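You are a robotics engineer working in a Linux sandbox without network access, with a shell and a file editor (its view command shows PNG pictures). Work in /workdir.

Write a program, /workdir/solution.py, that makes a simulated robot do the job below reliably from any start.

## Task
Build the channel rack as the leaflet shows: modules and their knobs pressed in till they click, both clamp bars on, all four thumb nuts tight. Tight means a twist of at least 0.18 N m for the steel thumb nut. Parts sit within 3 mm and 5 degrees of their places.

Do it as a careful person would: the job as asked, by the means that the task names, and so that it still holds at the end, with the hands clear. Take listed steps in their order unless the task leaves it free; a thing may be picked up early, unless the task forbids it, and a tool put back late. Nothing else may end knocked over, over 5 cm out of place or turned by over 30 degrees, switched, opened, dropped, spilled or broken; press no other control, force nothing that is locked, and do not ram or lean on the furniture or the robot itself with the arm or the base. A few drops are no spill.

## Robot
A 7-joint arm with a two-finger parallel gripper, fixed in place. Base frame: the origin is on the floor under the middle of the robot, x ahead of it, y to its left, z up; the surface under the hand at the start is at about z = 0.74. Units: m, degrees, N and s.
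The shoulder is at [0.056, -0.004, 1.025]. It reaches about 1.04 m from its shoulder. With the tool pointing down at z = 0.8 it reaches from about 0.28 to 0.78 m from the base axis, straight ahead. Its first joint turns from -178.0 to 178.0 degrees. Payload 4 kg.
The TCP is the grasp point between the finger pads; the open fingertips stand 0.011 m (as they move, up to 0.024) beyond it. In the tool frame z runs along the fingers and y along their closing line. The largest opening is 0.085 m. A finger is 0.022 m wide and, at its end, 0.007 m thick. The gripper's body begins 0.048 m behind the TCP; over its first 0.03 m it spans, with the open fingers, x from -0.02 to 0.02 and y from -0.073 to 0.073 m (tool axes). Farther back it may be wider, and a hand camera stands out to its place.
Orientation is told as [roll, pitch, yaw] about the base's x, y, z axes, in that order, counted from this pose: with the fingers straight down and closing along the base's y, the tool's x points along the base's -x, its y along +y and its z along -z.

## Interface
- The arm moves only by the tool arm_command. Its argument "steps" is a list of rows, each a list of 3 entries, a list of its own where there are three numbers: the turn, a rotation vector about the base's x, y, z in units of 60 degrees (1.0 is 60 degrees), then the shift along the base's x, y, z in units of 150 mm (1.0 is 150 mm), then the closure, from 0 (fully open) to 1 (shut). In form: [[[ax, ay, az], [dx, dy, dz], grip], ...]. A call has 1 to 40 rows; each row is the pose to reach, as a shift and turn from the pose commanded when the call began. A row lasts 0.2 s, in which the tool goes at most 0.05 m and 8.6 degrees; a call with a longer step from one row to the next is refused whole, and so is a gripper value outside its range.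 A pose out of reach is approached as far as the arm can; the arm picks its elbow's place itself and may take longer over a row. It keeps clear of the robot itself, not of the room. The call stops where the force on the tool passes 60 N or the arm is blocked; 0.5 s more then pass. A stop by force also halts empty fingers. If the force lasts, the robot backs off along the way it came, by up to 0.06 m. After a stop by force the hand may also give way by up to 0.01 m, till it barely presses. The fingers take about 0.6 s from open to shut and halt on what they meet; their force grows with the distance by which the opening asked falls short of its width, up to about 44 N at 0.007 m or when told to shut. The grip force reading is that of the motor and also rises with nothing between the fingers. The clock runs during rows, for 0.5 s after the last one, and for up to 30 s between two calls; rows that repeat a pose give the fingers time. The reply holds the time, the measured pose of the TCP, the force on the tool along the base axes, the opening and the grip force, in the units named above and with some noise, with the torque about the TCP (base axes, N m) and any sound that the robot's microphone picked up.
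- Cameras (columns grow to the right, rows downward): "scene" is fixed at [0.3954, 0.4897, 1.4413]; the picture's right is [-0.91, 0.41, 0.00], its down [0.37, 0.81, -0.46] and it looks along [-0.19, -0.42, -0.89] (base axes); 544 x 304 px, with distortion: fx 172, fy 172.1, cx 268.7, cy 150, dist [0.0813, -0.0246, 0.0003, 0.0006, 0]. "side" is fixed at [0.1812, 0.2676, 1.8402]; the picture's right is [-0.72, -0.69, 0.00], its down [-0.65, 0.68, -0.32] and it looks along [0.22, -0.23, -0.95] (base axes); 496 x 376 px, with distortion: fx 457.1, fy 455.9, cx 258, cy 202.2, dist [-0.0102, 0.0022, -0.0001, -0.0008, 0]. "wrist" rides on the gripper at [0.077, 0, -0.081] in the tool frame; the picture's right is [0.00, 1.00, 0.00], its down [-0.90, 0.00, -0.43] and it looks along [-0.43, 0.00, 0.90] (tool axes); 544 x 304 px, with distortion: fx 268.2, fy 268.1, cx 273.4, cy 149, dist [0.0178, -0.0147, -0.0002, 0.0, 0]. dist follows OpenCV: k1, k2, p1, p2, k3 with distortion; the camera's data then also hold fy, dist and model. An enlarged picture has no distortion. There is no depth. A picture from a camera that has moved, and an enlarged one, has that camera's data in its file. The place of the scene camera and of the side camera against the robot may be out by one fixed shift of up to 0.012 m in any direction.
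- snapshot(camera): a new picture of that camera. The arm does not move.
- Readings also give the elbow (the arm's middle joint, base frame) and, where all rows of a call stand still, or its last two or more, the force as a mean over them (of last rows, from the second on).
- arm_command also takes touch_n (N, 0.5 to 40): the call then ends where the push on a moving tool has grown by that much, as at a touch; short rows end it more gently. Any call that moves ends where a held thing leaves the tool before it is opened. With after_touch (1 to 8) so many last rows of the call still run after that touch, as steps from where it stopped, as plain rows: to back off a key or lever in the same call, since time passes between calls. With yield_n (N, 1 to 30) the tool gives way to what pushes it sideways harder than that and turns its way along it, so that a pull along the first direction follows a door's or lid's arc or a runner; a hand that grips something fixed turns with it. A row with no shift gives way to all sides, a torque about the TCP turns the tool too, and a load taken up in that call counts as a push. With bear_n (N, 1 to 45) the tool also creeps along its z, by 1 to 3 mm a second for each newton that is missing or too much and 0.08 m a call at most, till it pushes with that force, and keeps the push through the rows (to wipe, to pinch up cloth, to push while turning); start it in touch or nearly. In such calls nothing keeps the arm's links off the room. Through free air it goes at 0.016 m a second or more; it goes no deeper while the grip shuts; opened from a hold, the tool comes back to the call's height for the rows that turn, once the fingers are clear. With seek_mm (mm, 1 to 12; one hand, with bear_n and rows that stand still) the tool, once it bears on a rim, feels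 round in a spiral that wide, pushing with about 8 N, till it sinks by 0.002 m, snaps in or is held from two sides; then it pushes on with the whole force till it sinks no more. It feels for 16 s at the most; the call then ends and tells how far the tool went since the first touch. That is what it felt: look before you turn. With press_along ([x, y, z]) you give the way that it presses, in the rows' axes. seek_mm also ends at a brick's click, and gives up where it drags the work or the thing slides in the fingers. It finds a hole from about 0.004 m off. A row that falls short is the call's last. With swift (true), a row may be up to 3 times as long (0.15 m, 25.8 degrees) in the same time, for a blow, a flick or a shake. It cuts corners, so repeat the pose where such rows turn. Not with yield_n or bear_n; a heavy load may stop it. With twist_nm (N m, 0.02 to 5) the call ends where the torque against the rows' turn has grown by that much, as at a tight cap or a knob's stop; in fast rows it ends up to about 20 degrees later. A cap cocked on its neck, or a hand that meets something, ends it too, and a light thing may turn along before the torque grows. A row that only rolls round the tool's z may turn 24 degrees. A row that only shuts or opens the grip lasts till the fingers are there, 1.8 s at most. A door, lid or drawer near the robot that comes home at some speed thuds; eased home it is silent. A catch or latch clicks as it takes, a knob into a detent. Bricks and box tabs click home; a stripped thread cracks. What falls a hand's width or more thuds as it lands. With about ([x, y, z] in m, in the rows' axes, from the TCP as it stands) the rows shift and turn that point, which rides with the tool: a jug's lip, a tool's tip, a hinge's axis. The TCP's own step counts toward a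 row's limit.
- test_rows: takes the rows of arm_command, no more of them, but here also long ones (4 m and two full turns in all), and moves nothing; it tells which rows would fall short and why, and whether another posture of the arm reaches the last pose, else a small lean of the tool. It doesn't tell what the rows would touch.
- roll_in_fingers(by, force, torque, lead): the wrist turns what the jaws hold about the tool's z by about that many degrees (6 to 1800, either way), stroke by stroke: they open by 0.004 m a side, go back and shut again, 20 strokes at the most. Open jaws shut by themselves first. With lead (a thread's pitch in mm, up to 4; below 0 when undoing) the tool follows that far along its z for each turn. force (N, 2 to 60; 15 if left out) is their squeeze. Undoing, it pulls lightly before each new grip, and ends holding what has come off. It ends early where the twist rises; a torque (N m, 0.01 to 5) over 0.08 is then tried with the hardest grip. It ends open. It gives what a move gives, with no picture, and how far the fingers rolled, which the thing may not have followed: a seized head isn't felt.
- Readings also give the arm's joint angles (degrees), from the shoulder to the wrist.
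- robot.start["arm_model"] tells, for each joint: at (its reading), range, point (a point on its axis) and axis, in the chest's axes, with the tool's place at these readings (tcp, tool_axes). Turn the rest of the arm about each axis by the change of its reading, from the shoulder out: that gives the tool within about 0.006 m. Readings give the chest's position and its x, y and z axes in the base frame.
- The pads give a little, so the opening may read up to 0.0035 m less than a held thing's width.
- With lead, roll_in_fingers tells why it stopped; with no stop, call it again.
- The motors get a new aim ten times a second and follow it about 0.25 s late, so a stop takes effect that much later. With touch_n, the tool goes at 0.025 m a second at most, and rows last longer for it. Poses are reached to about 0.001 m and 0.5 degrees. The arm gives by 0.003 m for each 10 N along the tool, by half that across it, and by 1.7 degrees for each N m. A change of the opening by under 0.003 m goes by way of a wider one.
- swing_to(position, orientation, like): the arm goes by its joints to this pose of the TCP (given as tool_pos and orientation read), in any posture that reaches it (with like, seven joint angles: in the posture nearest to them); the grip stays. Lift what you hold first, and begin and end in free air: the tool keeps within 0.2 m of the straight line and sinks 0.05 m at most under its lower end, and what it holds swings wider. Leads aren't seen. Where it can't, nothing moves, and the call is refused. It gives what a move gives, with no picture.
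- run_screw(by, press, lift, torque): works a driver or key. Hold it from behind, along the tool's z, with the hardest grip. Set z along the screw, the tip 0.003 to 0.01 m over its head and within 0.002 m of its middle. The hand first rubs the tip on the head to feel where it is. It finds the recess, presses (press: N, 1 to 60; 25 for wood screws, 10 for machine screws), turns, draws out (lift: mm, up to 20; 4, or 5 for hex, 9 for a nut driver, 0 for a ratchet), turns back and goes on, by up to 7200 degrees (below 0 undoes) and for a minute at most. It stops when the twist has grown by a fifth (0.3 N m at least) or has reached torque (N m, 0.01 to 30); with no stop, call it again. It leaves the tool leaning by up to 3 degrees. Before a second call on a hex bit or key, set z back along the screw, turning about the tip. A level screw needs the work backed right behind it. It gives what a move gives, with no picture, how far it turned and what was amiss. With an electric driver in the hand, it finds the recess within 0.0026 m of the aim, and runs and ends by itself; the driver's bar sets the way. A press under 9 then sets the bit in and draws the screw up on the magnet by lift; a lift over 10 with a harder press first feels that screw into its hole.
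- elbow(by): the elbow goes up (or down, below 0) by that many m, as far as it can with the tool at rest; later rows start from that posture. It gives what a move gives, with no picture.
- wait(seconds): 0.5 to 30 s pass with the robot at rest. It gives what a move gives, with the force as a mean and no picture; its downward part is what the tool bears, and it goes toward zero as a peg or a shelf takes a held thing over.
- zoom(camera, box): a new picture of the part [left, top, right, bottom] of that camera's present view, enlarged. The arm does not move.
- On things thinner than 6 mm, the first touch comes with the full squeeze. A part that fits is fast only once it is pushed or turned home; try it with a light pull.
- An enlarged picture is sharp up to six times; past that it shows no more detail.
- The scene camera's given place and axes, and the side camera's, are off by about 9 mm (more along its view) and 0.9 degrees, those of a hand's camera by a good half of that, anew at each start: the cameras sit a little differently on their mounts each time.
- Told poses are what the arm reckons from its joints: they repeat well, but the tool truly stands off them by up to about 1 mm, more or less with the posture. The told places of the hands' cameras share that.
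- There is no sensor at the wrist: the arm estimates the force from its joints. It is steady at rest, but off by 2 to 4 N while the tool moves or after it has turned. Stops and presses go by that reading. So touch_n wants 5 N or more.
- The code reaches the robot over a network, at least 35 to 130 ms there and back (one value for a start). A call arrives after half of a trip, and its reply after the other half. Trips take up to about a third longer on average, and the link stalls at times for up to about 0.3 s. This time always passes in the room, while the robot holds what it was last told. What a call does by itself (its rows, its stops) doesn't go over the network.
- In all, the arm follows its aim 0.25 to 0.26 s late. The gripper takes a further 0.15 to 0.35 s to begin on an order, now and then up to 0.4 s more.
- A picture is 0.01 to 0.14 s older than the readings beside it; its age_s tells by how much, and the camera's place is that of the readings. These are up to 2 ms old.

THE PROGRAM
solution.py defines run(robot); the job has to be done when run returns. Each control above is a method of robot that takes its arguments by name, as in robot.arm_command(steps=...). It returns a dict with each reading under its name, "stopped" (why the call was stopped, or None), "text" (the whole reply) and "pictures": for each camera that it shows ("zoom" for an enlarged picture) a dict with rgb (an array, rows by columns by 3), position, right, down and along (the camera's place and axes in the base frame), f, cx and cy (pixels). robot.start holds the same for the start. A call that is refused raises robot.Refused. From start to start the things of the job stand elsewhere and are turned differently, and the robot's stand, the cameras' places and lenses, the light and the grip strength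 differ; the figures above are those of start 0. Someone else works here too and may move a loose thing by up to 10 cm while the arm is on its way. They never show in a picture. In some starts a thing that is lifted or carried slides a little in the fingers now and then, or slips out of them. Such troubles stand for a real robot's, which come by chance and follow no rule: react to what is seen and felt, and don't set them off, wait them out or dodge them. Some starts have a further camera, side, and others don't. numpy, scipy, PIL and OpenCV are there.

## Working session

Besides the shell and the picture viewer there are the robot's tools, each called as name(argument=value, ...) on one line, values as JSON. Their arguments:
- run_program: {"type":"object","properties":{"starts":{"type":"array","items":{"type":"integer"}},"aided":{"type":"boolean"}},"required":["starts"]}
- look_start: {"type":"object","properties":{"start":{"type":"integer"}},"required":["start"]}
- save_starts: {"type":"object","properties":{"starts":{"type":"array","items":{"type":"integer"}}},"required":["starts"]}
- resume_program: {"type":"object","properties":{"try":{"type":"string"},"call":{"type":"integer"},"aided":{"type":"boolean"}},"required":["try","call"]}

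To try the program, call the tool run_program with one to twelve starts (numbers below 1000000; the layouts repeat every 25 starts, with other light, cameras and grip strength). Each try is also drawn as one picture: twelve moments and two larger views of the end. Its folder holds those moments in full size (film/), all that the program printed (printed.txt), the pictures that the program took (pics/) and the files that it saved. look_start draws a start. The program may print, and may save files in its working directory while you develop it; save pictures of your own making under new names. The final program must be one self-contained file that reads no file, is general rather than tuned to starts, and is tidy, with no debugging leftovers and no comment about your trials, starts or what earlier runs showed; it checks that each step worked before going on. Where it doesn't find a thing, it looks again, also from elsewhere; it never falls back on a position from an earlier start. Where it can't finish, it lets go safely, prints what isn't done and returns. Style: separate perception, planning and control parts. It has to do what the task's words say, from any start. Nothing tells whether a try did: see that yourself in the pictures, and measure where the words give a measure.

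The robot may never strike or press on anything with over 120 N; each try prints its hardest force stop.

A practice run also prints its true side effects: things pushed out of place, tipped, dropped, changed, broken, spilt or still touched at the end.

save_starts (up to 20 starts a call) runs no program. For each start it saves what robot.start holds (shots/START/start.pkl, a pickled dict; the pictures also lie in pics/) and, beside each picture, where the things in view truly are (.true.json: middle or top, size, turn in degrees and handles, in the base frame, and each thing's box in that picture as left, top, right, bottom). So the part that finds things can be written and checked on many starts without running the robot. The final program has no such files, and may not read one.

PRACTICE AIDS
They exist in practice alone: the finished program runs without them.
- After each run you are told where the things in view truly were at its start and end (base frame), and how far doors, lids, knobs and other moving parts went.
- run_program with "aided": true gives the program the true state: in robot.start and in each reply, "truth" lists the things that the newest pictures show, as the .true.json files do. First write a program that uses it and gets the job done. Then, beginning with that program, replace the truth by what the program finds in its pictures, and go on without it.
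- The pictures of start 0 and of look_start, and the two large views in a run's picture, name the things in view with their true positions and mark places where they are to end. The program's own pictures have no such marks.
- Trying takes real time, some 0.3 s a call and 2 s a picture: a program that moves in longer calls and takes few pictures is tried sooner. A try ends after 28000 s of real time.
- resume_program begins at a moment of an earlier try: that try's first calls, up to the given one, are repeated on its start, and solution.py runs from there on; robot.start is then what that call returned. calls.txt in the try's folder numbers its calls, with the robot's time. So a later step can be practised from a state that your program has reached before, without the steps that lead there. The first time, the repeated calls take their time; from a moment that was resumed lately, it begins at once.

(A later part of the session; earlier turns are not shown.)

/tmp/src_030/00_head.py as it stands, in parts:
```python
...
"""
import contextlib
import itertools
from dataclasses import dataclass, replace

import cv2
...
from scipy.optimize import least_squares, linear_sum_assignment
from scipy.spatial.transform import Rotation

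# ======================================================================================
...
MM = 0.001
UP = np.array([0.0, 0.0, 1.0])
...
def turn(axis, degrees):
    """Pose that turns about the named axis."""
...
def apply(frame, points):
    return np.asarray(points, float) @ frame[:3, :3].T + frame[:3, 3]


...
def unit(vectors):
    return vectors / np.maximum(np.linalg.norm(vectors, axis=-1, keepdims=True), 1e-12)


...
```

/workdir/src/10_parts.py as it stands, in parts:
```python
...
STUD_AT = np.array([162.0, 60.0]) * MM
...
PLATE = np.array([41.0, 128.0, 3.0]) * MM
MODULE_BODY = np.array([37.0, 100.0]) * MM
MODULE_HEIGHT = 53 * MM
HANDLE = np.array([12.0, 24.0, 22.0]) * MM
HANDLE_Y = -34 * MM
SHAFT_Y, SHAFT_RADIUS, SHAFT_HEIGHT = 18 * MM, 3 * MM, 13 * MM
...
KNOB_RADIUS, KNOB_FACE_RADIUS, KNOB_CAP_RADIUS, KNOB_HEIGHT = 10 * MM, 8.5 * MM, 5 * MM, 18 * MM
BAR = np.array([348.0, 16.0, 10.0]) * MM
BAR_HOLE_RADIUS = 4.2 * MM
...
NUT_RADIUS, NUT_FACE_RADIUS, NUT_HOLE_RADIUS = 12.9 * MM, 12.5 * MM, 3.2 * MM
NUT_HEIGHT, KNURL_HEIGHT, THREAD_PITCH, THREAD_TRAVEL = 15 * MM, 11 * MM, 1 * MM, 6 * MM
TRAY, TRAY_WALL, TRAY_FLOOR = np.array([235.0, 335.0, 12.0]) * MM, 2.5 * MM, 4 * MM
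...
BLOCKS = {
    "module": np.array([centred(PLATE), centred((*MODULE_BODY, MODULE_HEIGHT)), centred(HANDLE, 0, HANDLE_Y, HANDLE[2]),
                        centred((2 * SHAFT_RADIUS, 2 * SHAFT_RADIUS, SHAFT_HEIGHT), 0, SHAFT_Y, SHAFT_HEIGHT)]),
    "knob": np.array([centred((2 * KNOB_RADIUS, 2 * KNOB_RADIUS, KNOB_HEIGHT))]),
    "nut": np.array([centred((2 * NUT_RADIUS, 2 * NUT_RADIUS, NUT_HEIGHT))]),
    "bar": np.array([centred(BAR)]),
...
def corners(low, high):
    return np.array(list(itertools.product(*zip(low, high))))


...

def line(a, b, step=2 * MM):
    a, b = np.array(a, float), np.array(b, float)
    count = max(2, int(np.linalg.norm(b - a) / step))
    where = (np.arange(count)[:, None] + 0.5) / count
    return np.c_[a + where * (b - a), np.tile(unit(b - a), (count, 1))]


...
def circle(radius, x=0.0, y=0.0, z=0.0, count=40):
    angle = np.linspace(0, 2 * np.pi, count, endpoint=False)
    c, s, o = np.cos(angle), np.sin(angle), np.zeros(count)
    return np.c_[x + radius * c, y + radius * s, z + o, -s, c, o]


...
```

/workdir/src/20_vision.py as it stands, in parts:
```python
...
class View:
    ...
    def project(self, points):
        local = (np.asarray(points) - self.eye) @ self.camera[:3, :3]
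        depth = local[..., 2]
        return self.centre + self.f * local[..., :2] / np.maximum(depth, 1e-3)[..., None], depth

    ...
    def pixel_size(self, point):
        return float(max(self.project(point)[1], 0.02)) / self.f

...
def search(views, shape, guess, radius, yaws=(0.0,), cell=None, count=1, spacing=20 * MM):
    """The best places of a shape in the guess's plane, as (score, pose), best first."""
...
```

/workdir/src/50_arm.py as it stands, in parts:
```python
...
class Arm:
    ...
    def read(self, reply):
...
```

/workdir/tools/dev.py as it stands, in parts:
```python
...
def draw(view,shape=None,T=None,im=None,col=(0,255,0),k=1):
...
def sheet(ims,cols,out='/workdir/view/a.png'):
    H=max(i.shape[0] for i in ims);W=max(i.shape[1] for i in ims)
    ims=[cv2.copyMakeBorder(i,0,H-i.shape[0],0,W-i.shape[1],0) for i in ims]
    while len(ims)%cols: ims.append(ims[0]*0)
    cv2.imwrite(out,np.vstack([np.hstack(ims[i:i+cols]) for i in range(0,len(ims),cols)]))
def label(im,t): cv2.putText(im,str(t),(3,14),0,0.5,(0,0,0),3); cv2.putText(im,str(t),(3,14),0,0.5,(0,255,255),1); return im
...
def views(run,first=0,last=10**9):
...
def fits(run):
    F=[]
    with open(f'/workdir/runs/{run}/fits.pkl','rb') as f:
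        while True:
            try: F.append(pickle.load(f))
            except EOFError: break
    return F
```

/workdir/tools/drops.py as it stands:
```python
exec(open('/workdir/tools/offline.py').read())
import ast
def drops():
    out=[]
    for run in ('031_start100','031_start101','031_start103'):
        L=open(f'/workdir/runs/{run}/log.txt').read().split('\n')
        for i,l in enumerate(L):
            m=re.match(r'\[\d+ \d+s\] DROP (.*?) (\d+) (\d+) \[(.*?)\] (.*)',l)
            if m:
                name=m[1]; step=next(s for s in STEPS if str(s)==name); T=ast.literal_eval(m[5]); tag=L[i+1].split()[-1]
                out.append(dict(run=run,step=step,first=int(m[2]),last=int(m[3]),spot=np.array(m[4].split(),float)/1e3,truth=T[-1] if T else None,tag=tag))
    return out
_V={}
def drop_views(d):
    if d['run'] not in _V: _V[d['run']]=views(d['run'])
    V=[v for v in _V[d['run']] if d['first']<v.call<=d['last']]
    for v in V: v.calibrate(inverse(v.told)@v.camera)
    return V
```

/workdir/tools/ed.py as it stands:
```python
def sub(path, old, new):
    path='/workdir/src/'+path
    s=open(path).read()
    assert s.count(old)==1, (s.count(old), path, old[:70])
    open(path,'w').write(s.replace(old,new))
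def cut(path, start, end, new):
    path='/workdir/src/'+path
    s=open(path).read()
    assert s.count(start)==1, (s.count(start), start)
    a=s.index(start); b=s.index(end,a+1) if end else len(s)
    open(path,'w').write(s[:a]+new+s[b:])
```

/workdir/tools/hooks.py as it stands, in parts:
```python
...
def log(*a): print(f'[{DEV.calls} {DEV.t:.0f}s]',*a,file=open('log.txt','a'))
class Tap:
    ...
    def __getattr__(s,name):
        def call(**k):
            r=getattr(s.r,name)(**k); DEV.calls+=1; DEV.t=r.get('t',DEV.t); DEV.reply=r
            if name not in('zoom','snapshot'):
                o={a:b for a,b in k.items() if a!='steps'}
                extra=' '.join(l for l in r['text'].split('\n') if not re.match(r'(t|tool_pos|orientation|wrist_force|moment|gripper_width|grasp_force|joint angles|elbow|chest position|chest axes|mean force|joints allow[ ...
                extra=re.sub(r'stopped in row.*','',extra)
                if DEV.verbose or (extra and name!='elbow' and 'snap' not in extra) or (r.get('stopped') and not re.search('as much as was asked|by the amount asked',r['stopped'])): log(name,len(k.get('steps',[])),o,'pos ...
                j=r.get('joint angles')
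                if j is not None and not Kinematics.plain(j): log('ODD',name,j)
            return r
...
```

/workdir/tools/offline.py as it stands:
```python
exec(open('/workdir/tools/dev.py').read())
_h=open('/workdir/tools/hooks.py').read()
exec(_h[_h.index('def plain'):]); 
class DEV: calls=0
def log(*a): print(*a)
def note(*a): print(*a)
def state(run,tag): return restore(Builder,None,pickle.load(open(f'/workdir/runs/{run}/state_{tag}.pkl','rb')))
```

```bash
cd /workdir && sed -i "s/if j is not None and not Kinematics.plain(j): log('ODD',name,j)/if j is not None and (j[1]<0 or j[5]<0 or abs(j[4])>140): log('ODD',name,j)/" tools/hooks.py && for s in 113 118 124; do echo "== $s"; grep -v ODD runs/032_start$s/log.txt | grep -E -A3 "left the tool" | grep -v "^--" | sed -e 's/  */ /g' | cut -c1-200 | tail -9; done; echo; grep -v ODD runs/032_start121/log.txt | sed -n '108,165p' | sed -e 's/  */ /g' | cut -c1-130
```

```text
== 113
[592 1126s] arm_command 40 {} pos [ -99.8 -591.9 889.7] F [-0.2, 0.2, 0.5] M [0.0, -0.03, -0.17] w 0.0 | stopped in row 10: the held thing left the tool; the commanded pose is now | heard: thud 
[592 1126s] TROUBLE front left nut the arm stopped on its way
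[592 1126s] LOST nut [-100.61 -590.99 876.79 0.17 0.1 -133.96] [ 500.89 -156.37 73.65 0.17 0.1 0.97] thud
[597 1130s] found nut 0 of 1
== 118
[119 228s] found module 1 of 1
[410 792s] arm_command 16 {} pos [ 711.3 -176.4 794. ] F [-0.7, 0.1, 1.7] M [-0.02, -0.16, 0.0] w 0.0 | stopped in row 1: the held thing left the tool; the commanded pose is now t | 
[410 792s] TROUBLE front right nut the arm stopped on its way
[410 792s] LOST nut [ 709.91 -176.9 779.76 0. -0.1 -88.14] [172.48 115.71 -23.59 0. -0.1 0.2 ] 
[415 798s] found nut 1 of 1
[422 811s] arm_command 16 {} pos [ 710.8 -176.6 794.8] F [-2.0, 1.0, -0.1] M [-0.2, -0.33, 0.12] w 0.0 | stopped in row 1: the held thing left the tool; the commanded pose is now t | 
[422 811s] TROUBLE front right nut the arm stopped on its way
[422 811s] LOST nut [ 709.4 -176.33 779.85 0. 0. -105.2 ] [171.89 115.2 -23.5 0. 0. -16.87] 
[427 817s] found nut 0 of 1
== 124
[313 589s] arm_command 18 {} pos [ 332.6 -263.5 806.3] F [-1.5, -0.2, 0.0] M [-0.02, -0.43, -0.15] w 0.0 | stopped in row 1: the held thing left the tool; the commanded pose is now t | 
[313 589s] TROUBLE back bar the arm stopped on its way
[313 589s] LOST bar [ 329.99 -261.37 789.43 -5.7 -0.02 -135.16] [ 18.67 -158.65 -12.8 -5.7 -0.02 3.3 ] snap
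[318 598s] found bar 1 of 1

[258 483s] gripped green knob [ 0.19 -0.76 12.35 180. 0. 56.87] 20.3 0.0
[261 488s] in hand green knob d [ 0.94 -0.76 -0.01 0.04 -0.03 0. ] sup 0.60 seen 0.66
[261 488s] TROUBLE green knob it is not seen in the fingers
[264 492s] in hand green knob d [ 0.86 -0.72 -0.01 0.05 -0.03 0. ] sup 0.61 seen 0.66
[265 492s] rack None d [ 0.47 -1.12 0.01 -0.02 -0. -0.07] sup 1.00 seen 0.69
[267 496s] entered 0.1 snap [ 1.1 0.2 -1. ]
[270 500s] seated green knob d [ 0.49 0.54 -0. -0. -0. -0. ] sup 0.75 seen 1.00
[270 500s] saved greenknob
[272 502s] bar look bar d [ 1.21 0.34 -0.43 -0. 0. -0. ] sup 0.87 seen 1.00
[272 502s] bar rack None d [ 0.39 0.08 0.23 -0.05 -0.05 -0.03] sup 0.83 seen 0.67
[275 511s] close look bar d [ 0. 0.06 -0.01 -0. -0. 0.18] sup 1.00 seen 0.39
[278 516s] gripped bar [ -4.72 2.27 20.37 -179.23 19.7 -175.63] 16.8 23.19669195696379
[281 521s] in hand bar d [ -9.32 -1. -10.97 0.39 -5.82 -0.22] sup 0.35 seen 0.21
[281 521s] TROUBLE back bar it is not seen in the fingers
[284 524s] in hand bar d [-0.02 1.94 0.02 0.02 -0.09 0.05] sup 0.12 seen 0.22
[284 524s] TROUBLE back bar it is not seen in the fingers
[287 531s] in hand bar d [-0. 2.07 0. 0.02 -0.06 0.06] sup 0.16 seen 0.22
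[291 537s] set down bar [ 290.69 -240.95 764.89 0. 0. -134.71]
[293 542s] bar look bar d [-0.39 5.63 -0.16 -0. 0. 2.02] sup 0.37 seen 1.00
[293 542s] bar rack None d [-0.28 -0.17 0.58 -0.06 -0.04 -0. ] sup 0.80 seen 0.68
[293 542s] TROUBLE back bar it is not where it was seen
[298 549s] found bar 0 of 1
[302 562s] found bar 0 of 1
[304 567s] bar look bar d [ 0.22 0.35 -0.16 -0. 0. 0.01] sup 0.88 seen 1.00
[304 567s] bar rack None d [-0.47 -0.05 0.66 -0.03 -0.12 0.03] sup 0.74 seen 0.41
[306 573s] close look bar d [-0. -1.03 0.09 0. 0. 0.22] sup 0.89 seen 0.62
[309 578s] gripped bar [ -0.27 1.17 18.47 180. 0. 0.09] 16.8 11.999999999999988
[312 584s] in hand bar d [ 3.75 0.05 -7.25 -0. -1. 0.22] sup 0.81 seen 0.21
[314 585s] in hand bar d [-0.03 -0.03 0.03 -0. 0.23 0.07] sup 0.80 seen 0.21
[315 585s] rack None d [ 0. -0.33 0.34 -0.02 0.03 -0.05] sup 0.77 seen 0.29
[318 590s] in hand bar d [ 0.04 0.27 0.1 -0. -0.33 -0.06] sup 0.76 seen 0.19
[318 590s] lowered 16.0 [0.1 0.3 0.4]
[319 597s] arm_command 2 {'bear_n': 10.0, 'seek_mm': 5.0, 'press_along': [0.0, 0.0, -1.0]} pos [ 424.7 -349.9 833.6] F [-0.4, -0.2
[321 598s] in hand bar d [-1.31 -0.03 2.9 -0. -1.06 0.1 ] sup 0.74 seen 0.19
[321 598s] sought -4.5
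[324 601s] seated bar d [-0.34 0.5 0.01 0. 0. 0.2 ] sup 0.83 seen 0.67
[324 601s] saved backbar
[348 630s] found bar 1 of 1
[350 636s] bar look bar d [ 0.5 0.78 0.69 -0. -0. -0.01] sup 0.89 seen 1.00
[350 636s] bar rack None d [-0.04 0.24 0.58 -0.05 -0.06 -0.01] sup 0.81 seen 0.78
[353 648s] close look bar d [-0. -0.08 0.01 0. -0. 0.19] sup 1.00 seen 0.41
[356 652s] gripped bar [ 18.56 2.15 23.53 -179.78 9.5 -177.68] 16.8 15.57339365477228
[359 657s] in hand bar d [-0.04 1.35 0.1 -0. 0.17 -0.02] sup 0.20 seen 0.21
[359 657s] TROUBLE front bar it is not seen in the fingers
[362 661s] in hand bar d [ 0.62 -0.7 -20.09 0.79 -21.76 1.01] sup 0.52 seen 0.21
[362 661s] TROUBLE front bar it is not seen in the fingers
[365 666s] in hand bar d [ 8.65 0.16 -22.33 0.77 -21.73 1.25] sup 0.51 seen 0.23
[369 672s] set down bar [ 289.63 -240.78 764.27 0. 0. -129.83]
[372 678s] bar look bar d [ 0.28 -1.35 0.63 -0. 0.01 2.44] sup 0.86 seen 1.00
[372 678s] bar rack None d [-0.02 0.23 0.5 -0.02 -0.07 0.01] sup 0.81 seen 0.78
[374 687s] close look bar d [-0. -0.13 0.01 0. -0. 0.11] sup 1.00 seen 0.40
[377 692s] gripped bar [ -23. 0.35 16.83 -179.86 9.9 -178.13] 16.8 15.57339365477228
[380 697s] in hand bar d [ 0. -1.93 0.09 0.11 -0.26 0.9 ] sup 0.49 seen 0.19
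[380 697s] TROUBLE front bar it is not seen in the fingers
[383 700s] in hand bar d [ 0.01 -2.13 0.05 0.09 -0.19 0.79] sup 0.43 seen 0.19
[383 700s] TROUBLE front bar it is not seen in the fingers
[386 706s] in hand bar d [ 2.77 0.95 -6.29 0.61 -21.49 1.01] sup 0.54 seen 0.23
[390 712s] set down bar [ 288.74 -240.03 764.27 0. 0. -127.45]
```

```bash
cd /workdir && ls runs/032_start113 runs/032_start113/film | head -60 | tr '\n' ' ' && cat > /tmp/v1.py <<'E'
exec(open('/workdir/tools/offline.py').read())
ims=[]
for run,a,b in (('032_start113',593,605),('032_start118',423,436)):
    V=views(run,a,b); print([v.call for v in V])
    ims+=[label(cv2.resize(draw(v),(544,304)),f'{run[-3:]} {v.call}') for v in (V[0],V[2],V[1])]
sheet(ims,3)
E
python3 /tmp/v1.py
```

```text
runs/032_start113: calls.txt film film.png fits.pkl log.txt pics printed.txt solution.py state_backbar.pkl state_backleftnut.pkl state_backrightnut.pkl state_blueknob.pkl state_bluemodule.pkl state_fail.pkl state_frontbar.pkl state_frontrightnut.pkl state_greenknob.pkl state_greenmodule.pkl state_orangeknob.pkl state_orangemodule.pkl state_purpleknob.pkl state_purplemodule.pkl state_redknob.pkl state_redmodule.pkl state_survey.pkl state_whitemodule.pkl state_yellowknob.pkl state_yellowmodule.pkl views.pkl  runs/032_start113/film: 00_0s.png 01_46s.png 02_108s.png 03_157s.png 04_218s.png 05_314s.png 06_390s.png 07_551s.png 08_760s.png 09_938s.png 10_1095s.png 11_1224s.png [596, 597, 599, 600, 603, 604]
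[426, 427, 430, 431, 433, 434, 436]
```

View /workdir/view/a.png

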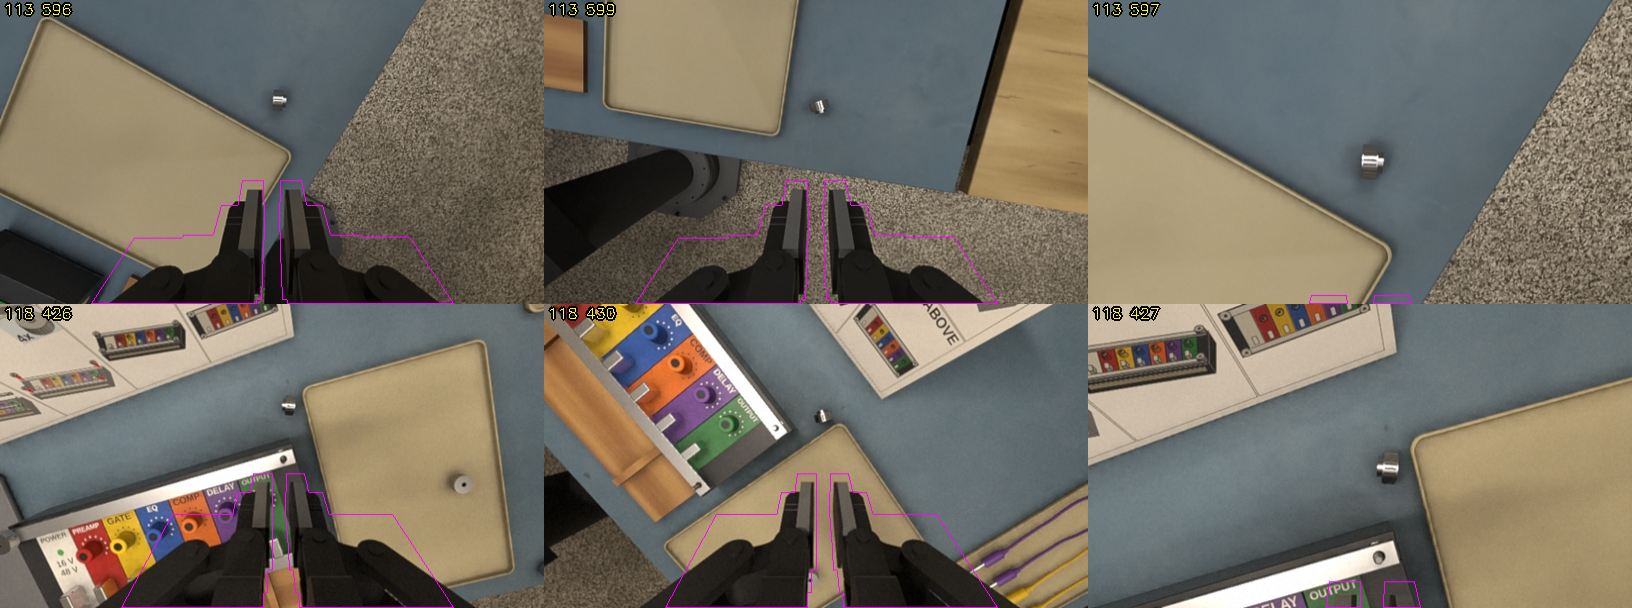

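```bash
cd /workdir && f(){ grep -v ODD runs/032_start$1/log.txt | awk -v a=$2 -v b=$3 '{c=substr($1,2)+0; if(c>=a&&c<=b)print}' | sed -e 's/  */ /g' | cut -c1-${4:-130}; }; f 114 100 175; echo; f 122 135 165; echo; f 122 292 316; echo;  f 116 286 308; cat > /tmp/v2.py <<'E'
exec(open('/workdir/tools/offline.py').read())
ims=[]
for run,calls in (('032_start121',(261,281,312,359,380)),('032_start124',(190,279))):
    F={f[0]:f for f in fits(run) if f[1]=='in hand'}
    for c in calls:
        v=views(run,c,c)[0]; f=F[c]; sh={'knob':knob_outline,'bar':bar_outline}[f[2]]
        im=draw(v,sh,f[4],col=(0,0,255)); im=draw(v,sh,f[3],im=im)
        ims.append(label(cv2.resize(im,(544,304),interpolation=cv2.INTER_AREA) if im.shape[1]!=544 else im,f'{run[-3:]} {c}'))
sheet(ims,3)
E
python3 /tmp/v2.py
```

```text
[114 205s] found module 1 of 1
[116 220s] close look red module d [-0.54 0.19 -1.02 0.38 -0.83 0.07] sup 0.94 seen 0.93
[119 225s] gripped red module [ 33.75 0.53 28.43 179.9 0. 90.2 ] 11.9 0.0
[122 232s] in hand red module d [-0.39 -0.19 -0.45 -0.48 0. 0.29] sup 0.93 seen 0.66
[123 232s] rack None d [ 0.02 0.01 0.15 0.02 -0.04 0.03] sup 0.98 seen 0.53
[125 236s] entered 0.2 [-0.4 -0.6 -3.4]
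[127 239s] inner 1.5 [-8. 2. 1.2]
[128 240s] pressed 5.6 [-1.4 -0.3 1.8]
[128 240s] TROUBLE red module it did not click
[132 252s] in hand red module d [ 0.03 -1.05 7. 11.32 0.01 -0.18] sup 0.99 seen 0.62
[136 259s] set down red module [ 477.15 -406.29 797.33 0. 0. -179.29]
[138 261s] close look red module d [-0. 0.64 -0.17 -0.51 0.67 0.14] sup 0.89 seen 0.93
[141 266s] gripped red module [ 34.05 0.29 27.16 179.9 -0. 89.86] 11.9 0.0
[144 275s] in hand red module d [-0.07 -0.32 -0.98 -1.35 -0.03 0.01] sup 0.99 seen 0.66
[145 275s] rack None d [ 0.15 0.03 0.2 0.02 -0.02 0.05] sup 0.98 seen 0.52
[147 279s] entered -0.2 [-1.1 0.5 -3.6]
[149 282s] inner 2.3 [-8.2 -1.1 4.8]
[150 283s] pressed 7.0 [-1.4 0.1 -1.7]
[150 283s] TROUBLE red module it did not click
[153 288s] in hand red module d [-0.05 -1.28 7.63 13.61 -0.01 -0.23] sup 0.96 seen 0.62
[155 290s] in hand red module d [-0.01 -0.06 -0.09 -0.15 -0. 0.07] sup 0.96 seen 0.62
[156 290s] rack None d [ 0.14 0.13 0.22 -0.02 -0.08 0.03] sup 0.98 seen 0.43
[158 294s] entered -0.6 [-0.5 0.3 -2.1]
[160 297s] inner 0.4 [-4.2 -0.1 -0.7]
[161 298s] pressed -0.1 snap [-0.7 0.1 1. ]
[164 301s] seated red module d [-0.08 -0.69 -0.33 0.01 -0.04 -0.14] sup 0.83 seen 0.82
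[164 301s] saved redmodule
[166 305s] close look yellow module d [-0.26 -0.79 -0.86 0.38 -0.85 -0.08] sup 1.00 seen 0.93
[169 310s] gripped yellow module [ 33.68 -0.12 27.18 180. 0. 90.02] 11.9 0.0
[172 318s] in hand yellow module d [ 0.21 -0.4 -0.2 -0.27 0.01 -0.07] sup 0.97 seen 0.66
[173 318s] rack None d [-0.22 0.21 0.15 0.01 -0.04 0.02] sup 0.96 seen 0.60
[175 321s] entered -0.2 [-1.8 -1.4 -2.5]

[137 253s] seated orange module d [ 0.04 -0.76 -0.37 0.01 -0.06 -0.1 ] sup 0.90 seen 0.90
[137 253s] saved orangemodule
[139 258s] close look purple module d [ 0.69 -1.21 -0.91 0.42 -0.53 -0.09] sup 0.91 seen 0.89
[142 263s] gripped purple module [ 34.63 -0.17 27.24 180. 0. 89.77] 11.9 0.0
[145 273s] in hand purple module d [ 0.43 -0.05 -0.34 -0.19 0.05 -0.17] sup 0.95 seen 0.62
[146 273s] rack None d [-0.24 -0.16 0.26 0.02 0. 0.02] sup 0.88 seen 0.32
[148 277s] entered 0.7 [ 1.1 0.4 -2.6]
[150 280s] inner 4.5 [-7.8 9.9 8.7]
[151 281s] pressed 11.2 [-3.8 1.7 1.1]
[151 281s] TROUBLE purple module it did not click
[154 286s] in hand purple module d [ 0.06 -0.63 5.47 8.53 -0.01 -0.14] sup 0.99 seen 0.62
[156 288s] in hand purple module d [0.02 0.24 0.17 1.5 0.02 0.06] sup 1.00 seen 0.62
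[157 288s] rack None d [-0.14 -0.4 0.5 0.01 0. -0.02] sup 0.84 seen 0.29
[159 292s] entered -0.0 [-0.8 3.5 -2.7]
[161 294s] inner 0.6 [ 2.1 2.5 -3.5]
[162 296s] pressed 0.3 snap [-0.4 -2.5 -4. ]
[165 299s] seated purple module d [ 0.35 -0.66 -0.62 0.04 -0.05 -0.11] sup 0.87 seen 0.84
[165 299s] saved purplemodule

[293 542s] close look bar d [-0. -0.23 0.1 0. 0. -0. ] sup 0.92 seen 0.62
[296 547s] gripped bar [ 20.83 0.93 16.68 180. 0. 0.21] 15.9 6.000000000000026
[299 552s] in hand bar d [ 0.02 0.46 -0.29 -0. 0.64 0.02] sup 0.95 seen 0.14
[300 552s] rack None d [-0.37 -0.47 -0. 0.01 0.02 -0.07] sup 0.78 seen 0.24
[303 557s] in hand bar d [ 1.25 0.06 2.37 0.02 -5. -0.15] sup 0.90 seen 0.15
[303 557s] lowered 10.7 [ 0.8 2.4 -3.8]
[304 566s] arm_command 2 {'bear_n': 10.0, 'seek_mm': 5.0, 'press_along': [0.0, 0.0, -1.0]} pos [ 368.5 -335.6 830.5] F [0.07, 1.07
[306 567s] in hand bar d [ 0.02 -0.11 -0.22 -0.02 0.56 -0.23] sup 0.79 seen 0.15
[306 567s] sought 2.3
[306 567s] TROUBLE front bar it does not go onto the studs
[309 572s] in hand bar d [-1.42 0.26 -2.04 -0.02 4.54 0.25] sup 0.86 seen 0.14
[311 574s] in hand bar d [ 0. -0.11 -0.07 -0. 0.17 0.17] sup 0.86 seen 0.14
[312 574s] rack None d [-0.19 -0.6 0.05 -0. 0.02 -0.11] sup 0.78 seen 0.24
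[315 580s] in hand bar d [-0. -0.05 0.19 0. -0.27 -0.03] sup 1.00 seen 0.14
[315 580s] lowered 0.2 [ 1. 0.5 -1.5]

[287 535s] gripped bar [ -0.43 0.57 17.18 -180. -0.1 -0.22] 16.4 6.000000000000026
[290 541s] in hand bar d [ 1.54 -0.01 -5.53 0. 0.97 -0.12] sup 0.87 seen 0.18
[292 543s] in hand bar d [ 0.03 0.01 0.07 0. -0.35 -0.03] sup 0.87 seen 0.18
[293 543s] rack None d [-0.06 -0.38 0.27 0.05 0.01 -0.02] sup 0.86 seen 0.33
[296 547s] in hand bar d [-0.02 0.04 0.01 0. 0.21 -0.17] sup 0.85 seen 0.18
[296 547s] lowered 18.5 [-0.7 -1.1 0.3]
[297 552s] arm_command 2 {'bear_n': 10.0, 'seek_mm': 5.0, 'press_along': [0.0, 0.0, -1.0]} pos [597.9 -95.8 846. ] F [-2.17, -0.48
[299 553s] in hand bar d [-0.04 0.09 -0.06 -0. 0.57 0.14] sup 0.78 seen 0.17
[299 553s] sought 7.2
[299 553s] TROUBLE back bar it does not go onto the studs
[302 557s] in hand bar d [-0.05 0.08 -0.04 0. 0.62 -0.02] sup 0.89 seen 0.17
[303 557s] rack None d [-0.03 -0.53 0.24 0.03 0.02 -0.04] sup 0.83 seen 0.32
[306 563s] in hand bar d [-0. -0.34 -0.01 -0.01 0.06 0.34] sup 0.83 seen 0.18
[306 563s] lowered -4.5 [ 0. -2.6 1.2]
```

View /workdir/view/a.png

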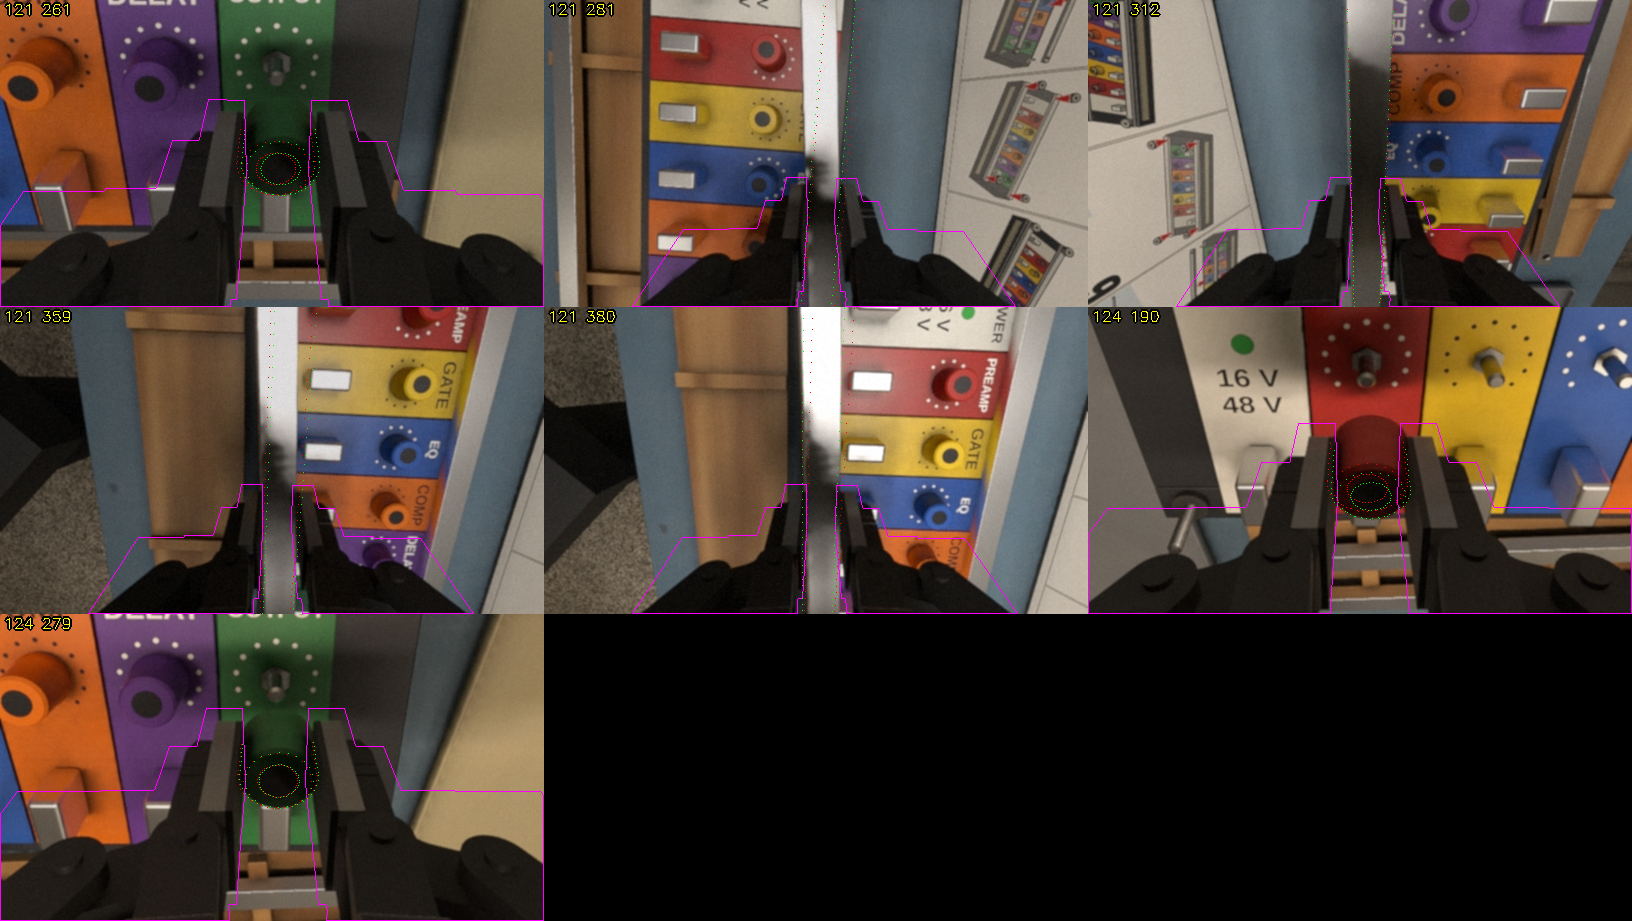

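```bash
cd /workdir && cat > /tmp/s1.py <<'E'
import glob,re,numpy as np
np.set_printoptions(precision=1,suppress=True,linewidth=200)
for f in sorted(glob.glob('/workdir/runs/03[02]_*/log.txt')):
    L=open(f).read().split('\n'); prev=''; out=[]
    for l in L:
        if 'ODD' in l: continue
        m=re.search(r'in hand (.*?) d \[(.*?)\] sup (\S+)',l)
        if m and 'gripped' in prev and 'bar' not in m[1]:
            d=np.array(m[2].split(),float)
            if np.abs(d[:3]).max()>2.2 or np.abs(d[3:5]).max()>3: out.append(f'{m[1]} {d} {m[3]}')
        prev=l
    n=sum('LOST' in l for l in L)
    if out or n: print(f.split('/')[-2],'lost',n,out)
E
python3 /tmp/s1.py; cat > /tmp/v3.py <<'E'
exec(open('/workdir/tools/drops.py').read())
D=drops(); ims=[]
for i,d in enumerate(D):
    if d['step'].kind in('module','bar'):
        V=drop_views(d); t=d['truth']; print(i,d['run'][-3:],d['step'],len(V),t)
        if d['step'].kind=='module' and t and t.get('tilt',0)>5:
            for v in V[1:4:2]:
                p=np.array(t['middle']); c=v.project(p)[0]; r=int(0.085/v.pixel_size(p))
                im=cv2.getRectSubPix(v.rgb,(2*r,2*r),tuple(map(float,c)))[:,:,::-1].clip(0,255).astype(np.uint8)
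                ims.append(label(cv2.resize(im,(260,260),interpolation=cv2.INTER_CUBIC),i))
print(len(ims))
if ims: sheet(ims,6)
E
python3 /tmp/v3.py | cut -c1-220
```

```text
030_start103 lost 0 ['yellow module [ 0.9 -0.8 -2.4 -3.6  0.  -0.1] 0.98', 'red knob [-0.4 -0.6 -3.7 -0.   0.  -0. ] 0.93']
030_start104 lost 1 []
030_start107 lost 1 ['white module [ 0.1 -0.2 -2.2 -3.3  0.   0. ] 0.94', 'red module [ 0.8 -0.2 -2.8 -3.9  0.1 -0.3] 0.96', 'yellow module [ 0.1 -0.2 -2.7 -3.7  0.  -0.3] 0.97', 'orange module [ 0.1 -0.4 -2.7 -3.9  0.  -0. ] 0.93']
030_start108 lost 0 ['blue module [ 0.4 -0.1 -2.6 -3.8  0.   0.2] 1.00']
032_start113 lost 1 ['blue module [ 0.5 -0.5 -3.5 -4.9  0.  -0. ] 0.94', 'purple module [ 0.3 -0.2 -2.3 -3.1  0.  -0. ] 0.94']
032_start114 lost 1 ['red knob [ 0.2 -0.3 -4.1  1.1  1.  -0. ] 0.97', 'blue knob [ 0.2  0.3  0.9  6.9 -2.9 -0. ] 1.00']
032_start115 lost 1 ['yellow module [ 0.7 -0.1 -3.  -4.2 -0.  -0.1] 0.96', 'purple module [ 0.3 -0.5 -3.1 -4.7  0.   0.1] 0.95']
032_start118 lost 3 ['blue module [-0.1 -0.4 -3.3 -5.2  0.1  0. ] 0.97', 'purple module [-0.2 -0.2 -2.7 -4.3  0.1 -0.2] 0.96']
032_start119 lost 0 ['white module [ 0.9 -1.4 -3.1 -4.5 -0.   0.2] 0.94']
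032_start120 lost 2 ['blue module [-0.2 -0.4 -3.6 -5.5  0.   0.2] 0.93']
032_start122 lost 0 ['red module [-0.1 -0.4 -3.3 -4.5  0.1 -0.1] 0.93']
032_start124 lost 1 ['green module [-0.  -0.6 -2.6 -4.   0.1  0.1] 0.92', 'red knob [-0.6 -2.7  0.2 -0.   0.  -0. ] 0.60']
0 100 white module 6 {'name': 'white power module', 'centre': [0.426, -0.303, 0.784], 'size': [0.041, 0.128, 0.075], 'yaw': -124.0, 'tilt': 7, 'foot_top_z': [0.739, 0.83]}Traceback (most recent call last):
  File "/tmp/v3.py", line 8, in <module>
    p=np.array(t['middle']); c=v.project(p)[0]; r=int(0.085/v.pixel_size(p))
               ~^^^^^^^^^^
KeyError: 'middle'
```

```bash
cd /workdir && sed -i "s/t\['middle'\]/t['centre']/; s/print(i,d\['run'\]\[-3:\],d\['step'\],len(V),t)/print(i,d['run'][-3:],d['step'],len(V),t and (t['centre'],t['yaw'],t.get('tilt')))/" /tmp/v3.py && python3 /tmp/v3.py | cut -c1-220
```

```text
0 100 white module 6 ([0.426, -0.303, 0.784], -124.0, 7)
1 100 red module 6 ([0.316, -0.382, 0.769], -163.0, 81)
2 100 yellow module 6 ([0.357, -0.312, 0.781], -131.0, 0)
3 100 blue module 6 ([0.325, -0.009, 0.783], -38.0, 84)
9 100 back bar 6 ([0.487, -0.088, 0.809], -105.0, 0)
10 101 white module 6 ([0.201, -0.615, 0.781], 148.0, 0)
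11 101 red module 6 ([0.286, -0.626, 0.764], 150.0, 87)
12 101 yellow module 6 ([0.196, -0.628, 0.834], 149.0, 0)
13 101 blue module 6 ([0.356, -0.466, 0.828], -141.0, 78)
19 101 back bar 6 ([0.374, -0.492, 0.849], -136.0, 6)
20 103 white module 6 ([0.693, -0.111, 0.777], 4.0, 0)
21 103 red module 6 ([0.68, 0.007, 0.786], -2.0, 49)
22 103 blue module 6 ([0.536, -0.059, 0.824], -75.0, 87)
14
```

View /workdir/view/a.png

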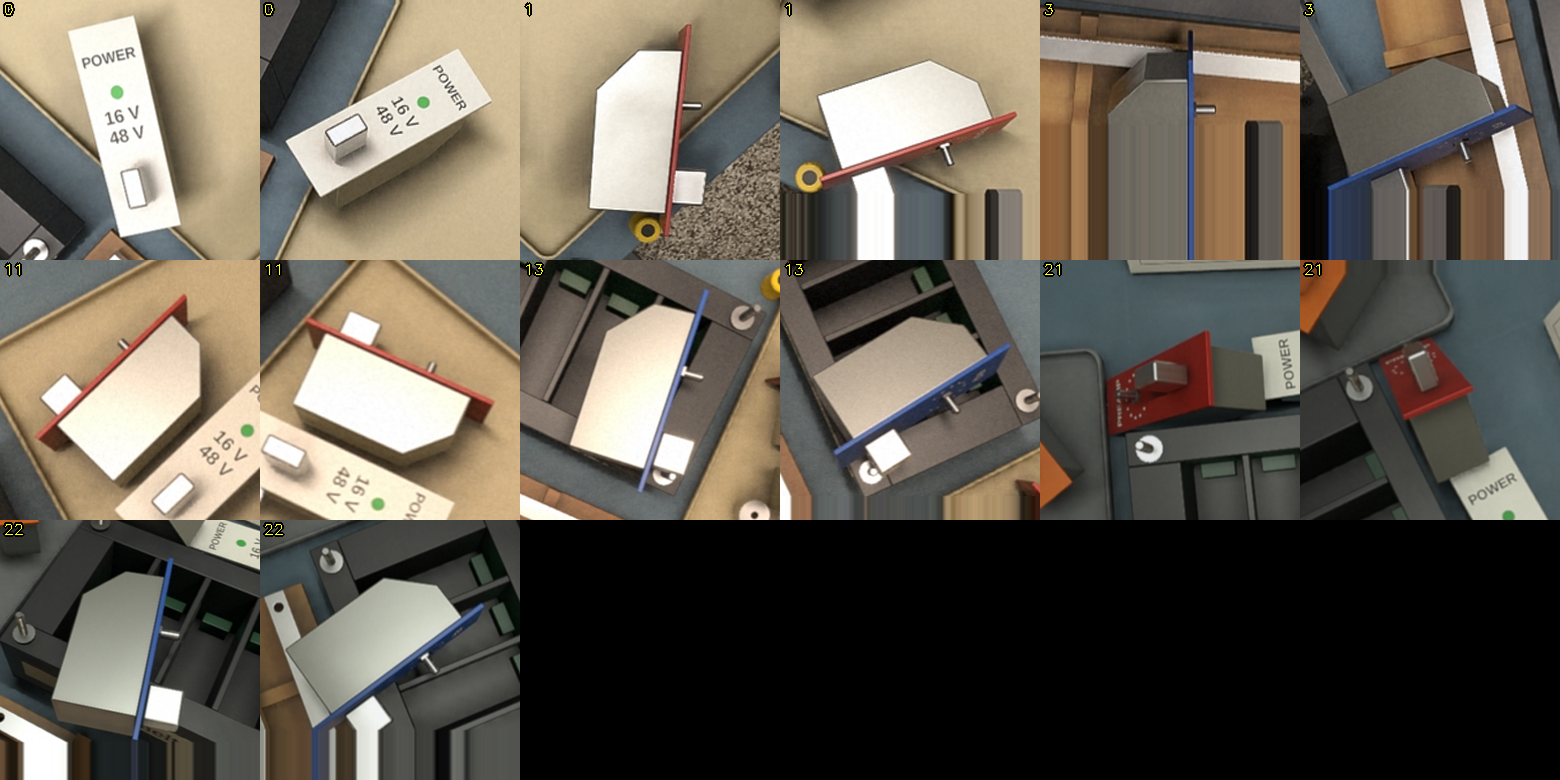

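```bash
cd /workdir && cp -r src /tmp/src_032 && python3 - <<'E'
exec(open('/workdir/tools/ed.py').read())
sub('00_head.py','''import contextlib
import itertools
''','''import contextlib
import functools
import itertools
''')
sub('00_head.py','''from scipy.spatial.transform import Rotation
''','''from scipy.spatial import ConvexHull
from scipy.spatial.transform import Rotation
''')
sub('10_parts.py','''MODULE_HEIGHT = 53 * MM
''','''MODULE_HEIGHT, MODULE_CHAMFER = 53 * MM, 25 * MM
''')
sub('10_parts.py','''NUT_HEIGHT, KNURL_HEIGHT,''','''BOSS_RADIUS = 7.5 * MM
NUT_HEIGHT, KNURL_HEIGHT,''')
open('/workdir/src/10_parts.py','a').write('''
class Solid:
    """A part as a few convex pieces. Called with an eye, it gives the outline from that side, whichever it is."""

    SKETCH_ROWS, SKETCH_STEP = 48, 10.0

    def __init__(self, pieces, step):
        self.hulls = [ConvexHull(piece) for piece in pieces]
        self.vertices = np.vstack(pieces)[ConvexHull(np.vstack(pieces)).vertices]
        self.middle = (self.vertices.min(axis=0) + self.vertices.max(axis=0)) / 2
        self.size = np.ptp(self.vertices, axis=0)
        edges, normals = [], []
        for hull in self.hulls:
            for (face, corner), other in np.ndenumerate(hull.neighbors):
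                pair = hull.equations[[face, other], :3]
                if face < other and pair[0] @ pair[1] < 0.9999:
                    edges.append(line(*hull.points[np.delete(hull.simplices[face], corner)], step, least=1))
                    normals += [pair] * len(edges[-1])
        self.edges, self.normals = np.vstack(edges), np.array(normals)
        self.sharp = np.sum(self.normals[:, 0] * self.normals[:, 1], axis=1) < 0.8

    def __call__(self, eye):
        rays = eye - self.edges[:, :3]
        lit = np.sum(self.normals * rays[:, None], axis=2) > 0
        edges = self.edges[np.where(self.sharp, lit.any(axis=1), lit[:, 0] != lit[:, 1])]
        for hull in self.hulls:
            planes = hull.equations
            outside, rate = edges[:, :3] @ planes[:, :3].T + planes[:, 3] + 0.1 * MM, (eye - edges[:, :3]) @ planes[:, :3].T
            crossing = -outside / np.where(np.abs(rate) < 1e-9, 1e-9, rate)
            enter, leave = np.where(rate < 0, crossing, 0.0).max(axis=1), np.where(rate < 0, 1.0, crossing).min(axis=1)
            edges = edges[enter >= leave]
        return edges

    @functools.cached_property
    def sketches(self):
        """Outlines of a few rows each, from a grid of directions."""
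        def sketch(polar, azimuth):
            edges = self(self.middle + apply(turn("z", azimuth) @ turn("y", polar), 0.3 * UP))
            return edges[np.linspace(0, len(edges) - 1, self.SKETCH_ROWS).astype(int)]

        return np.array([[sketch(polar, azimuth) for azimuth in np.arange(-180.0, 181.0, self.SKETCH_STEP)]
                         for polar in np.arange(0.0, 181.0, self.SKETCH_STEP)], np.float32)

    def sketched(self, eyes):
        """A sketch for each of many eyes."""
        toward = unit(eyes - self.middle)
        angles = np.arccos(np.clip(toward[:, 2], -1.0, 1.0)), np.arctan2(toward[:, 1], toward[:, 0]) + np.pi
        return self.sketches[tuple(np.round(np.degrees(angles) / self.SKETCH_STEP).astype(int))]


def turned(*rings, x=0.0, y=0.0, count=24):
    """The corners of a round piece with the given (radius, height) rings."""
    return np.vstack([circle(radius, x, y, z, count)[:, :3] for radius, z in rings])


def spot(radius, z, x=0.0):
    """A round mark or hole on a level face."""
    return turned((radius, z - 0.2 * MM), (radius, z + 0.2 * MM), x=x, count=12)


MODULE_PROFILE = ((-MODULE_BODY[1] / 2, -PLATE[2]), (MODULE_BODY[1] / 2, -PLATE[2]), (-MODULE_BODY[1] / 2, -MODULE_HEIGHT),
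                  (MODULE_BODY[1] / 2, MODULE_CHAMFER - MODULE_HEIGHT), (MODULE_BODY[1] / 2 - MODULE_CHAMFER, -MODULE_HEIGHT))
SOLIDS = {
    "module": Solid([corners(*BLOCKS["module"][0]), corners(*BLOCKS["module"][2]),
                     np.array([(side * MODULE_BODY[0] / 2, y, z) for side in (-1, 1) for y, z in MODULE_PROFILE])], 4 * MM),
    "knob": Solid([turned((KNOB_FACE_RADIUS, 0.0), (9.5 * MM, -1.5 * MM), (KNOB_RADIUS, -KNOB_HEIGHT)),
                   spot(KNOB_CAP_RADIUS, 0.0), spot(SHAFT_RADIUS, -KNOB_HEIGHT)], 2 * MM),
    "nut": Solid([turned((12.7 * MM, 0.0), (12.7 * MM, -KNURL_HEIGHT)),
                  turned((BOSS_RADIUS, -KNURL_HEIGHT), (BOSS_RADIUS, -NUT_HEIGHT), count=16),
                  spot(NUT_HOLE_RADIUS, 0.0), spot(NUT_HOLE_RADIUS, -NUT_HEIGHT)], 2 * MM),
    "bar": Solid([corners(*BLOCKS["bar"][0])]
                 + [spot(BAR_HOLE_RADIUS, z, side * STUD_AT[0]) for side in (-1, 1) for z in (0.0, -BAR[2])], 5 * MM),
}
''')
sub('10_parts.py','''def line(a, b, step=2 * MM):
    a, b = np.array(a, float), np.array(b, float)
    count = max(2, int(np.linalg.norm(b - a) / step))''','''def line(a, b, step=2 * MM, least=2):
    a, b = np.array(a, float), np.array(b, float)
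    count = max(least, int(np.linalg.norm(b - a) / step))''')
E
cat > /tmp/t4.py <<'E'
exec(open('/workdir/tools/drops.py').read())
for k,s in SOLIDS.items():
    t0=time.time(); s.sketches; print(k,len(s.edges),len(s(np.array([.1,.1,.3]))),round(time.time()-t0,1))
for i,d in enumerate(drops()):
    t=d['truth']; print(i,d['run'][-3:],d['step'],d['spot']*1e3,t and (np.round((np.array(t['centre'])-d['spot'])*1e3),t['centre'][2],t.get('tilt')))
E
python3 /tmp/t4.py
```

```text
module 407 209 0.2
knob 360 78 0.2
nut 304 60 0.2
bar 440 245 0.3
0 100 white module [ 372.03 -319.32  898.22] (array([  54.,   16., -114.]), 0.784, 7)
1 100 red module [ 371.72 -318.71  882.88] (array([ -56.,  -63., -114.]), 0.769, 81)
2 100 yellow module [ 371.13 -318.31  878.97] (array([-14.,   6., -98.]), 0.781, 0)
3 100 blue module [450.23  39.97 968.66] (array([-125.,  -49., -186.]), 0.783, 84)
4 100 red knob [ 433.74 -429.15  847.57] (array([ -7.,   8., -95.]), 0.753, 0)
5 100 yellow knob [ 335.73 -341.85  836.69] (array([  5.,   3., -46.]), 0.791, 99)
6 100 blue knob [ 393.2  -448.6   853.74] (array([  -8.,   -8., -101.]), 0.753, 0)
7 100 purple knob [459.89 -29.6  884.55] (array([  33.,   35., -125.]), 0.76, 88)
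8 100 front right nut [ 336.57 -312.27  845.34] None
9 100 back bar [485.65 -89.27 881.59] (array([  1.,   1., -73.]), 0.809, 0)
10 101 white module [ 226.6  -605.7   909.59] (array([ -26.,   -9., -129.]), 0.781, 0)
11 101 red module [ 228.04 -605.08  892.39] (array([  58.,  -21., -128.]), 0.764, 87)
12 101 yellow module [ 226.06 -606.79  911.  ] (array([-30., -21., -77.]), 0.834, 0)
13 101 blue module [ 378.69 -407.3   953.28] (array([ -23.,  -59., -125.]), 0.828, 78)
14 101 red knob [ 346.7  -454.22  922.73] (array([ 21.,  16., -74.]), 0.849, 13)
15 101 yellow knob [ 277.62 -560.85  869.95] (array([   8.,    9., -117.]), 0.753, 0)
16 101 orange knob [ 152.72 -484.    843.3 ] (array([ -4.,  24., -90.]), 0.753, 0)
17 101 front right nut [ 194.08 -505.34  827.68] None
18 101 back right nut [ 128.04 -523.21  839.61] None
19 101 back bar [ 375.11 -478.96  911.89] (array([ -1., -13., -63.]), 0.849, 6)
20 103 white module [695.51 -57.56 892.87] (array([  -3.,  -53., -116.]), 0.777, 0)
21 103 red module [695.2  -56.75 881.33] (array([-15.,  64., -95.]), 0.786, 49)
22 103 blue module [570.59 -10.2  964.51] (array([ -35.,  -49., -141.]), 0.824, 87)
23 103 red knob [ 462.45 -416.37  850.24] (array([-818., -187., -840.]), 0.01, 88)
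24 103 yellow knob [ 444.7  -427.94  857.13] (array([  94., -195., -848.]), 0.009, 0)
25 103 orange knob [ 432.12 -430.35  860.87] (array([ -59.,   83., -111.]), 0.75, 88)
26 103 purple knob [ 584.59 -231.39  899.86] (array([ -36.,   -1., -140.]), 0.76, 88)
27 103 back left nut [ 463.96 -387.49  852.93] None
28 103 front right nut [ 463.17 -387.94  824.77] None
29 103 back right nut [ 446.86 -401.12  842.91] None
30 103 front left nut [ 605.7  -122.85  910.18] None
```

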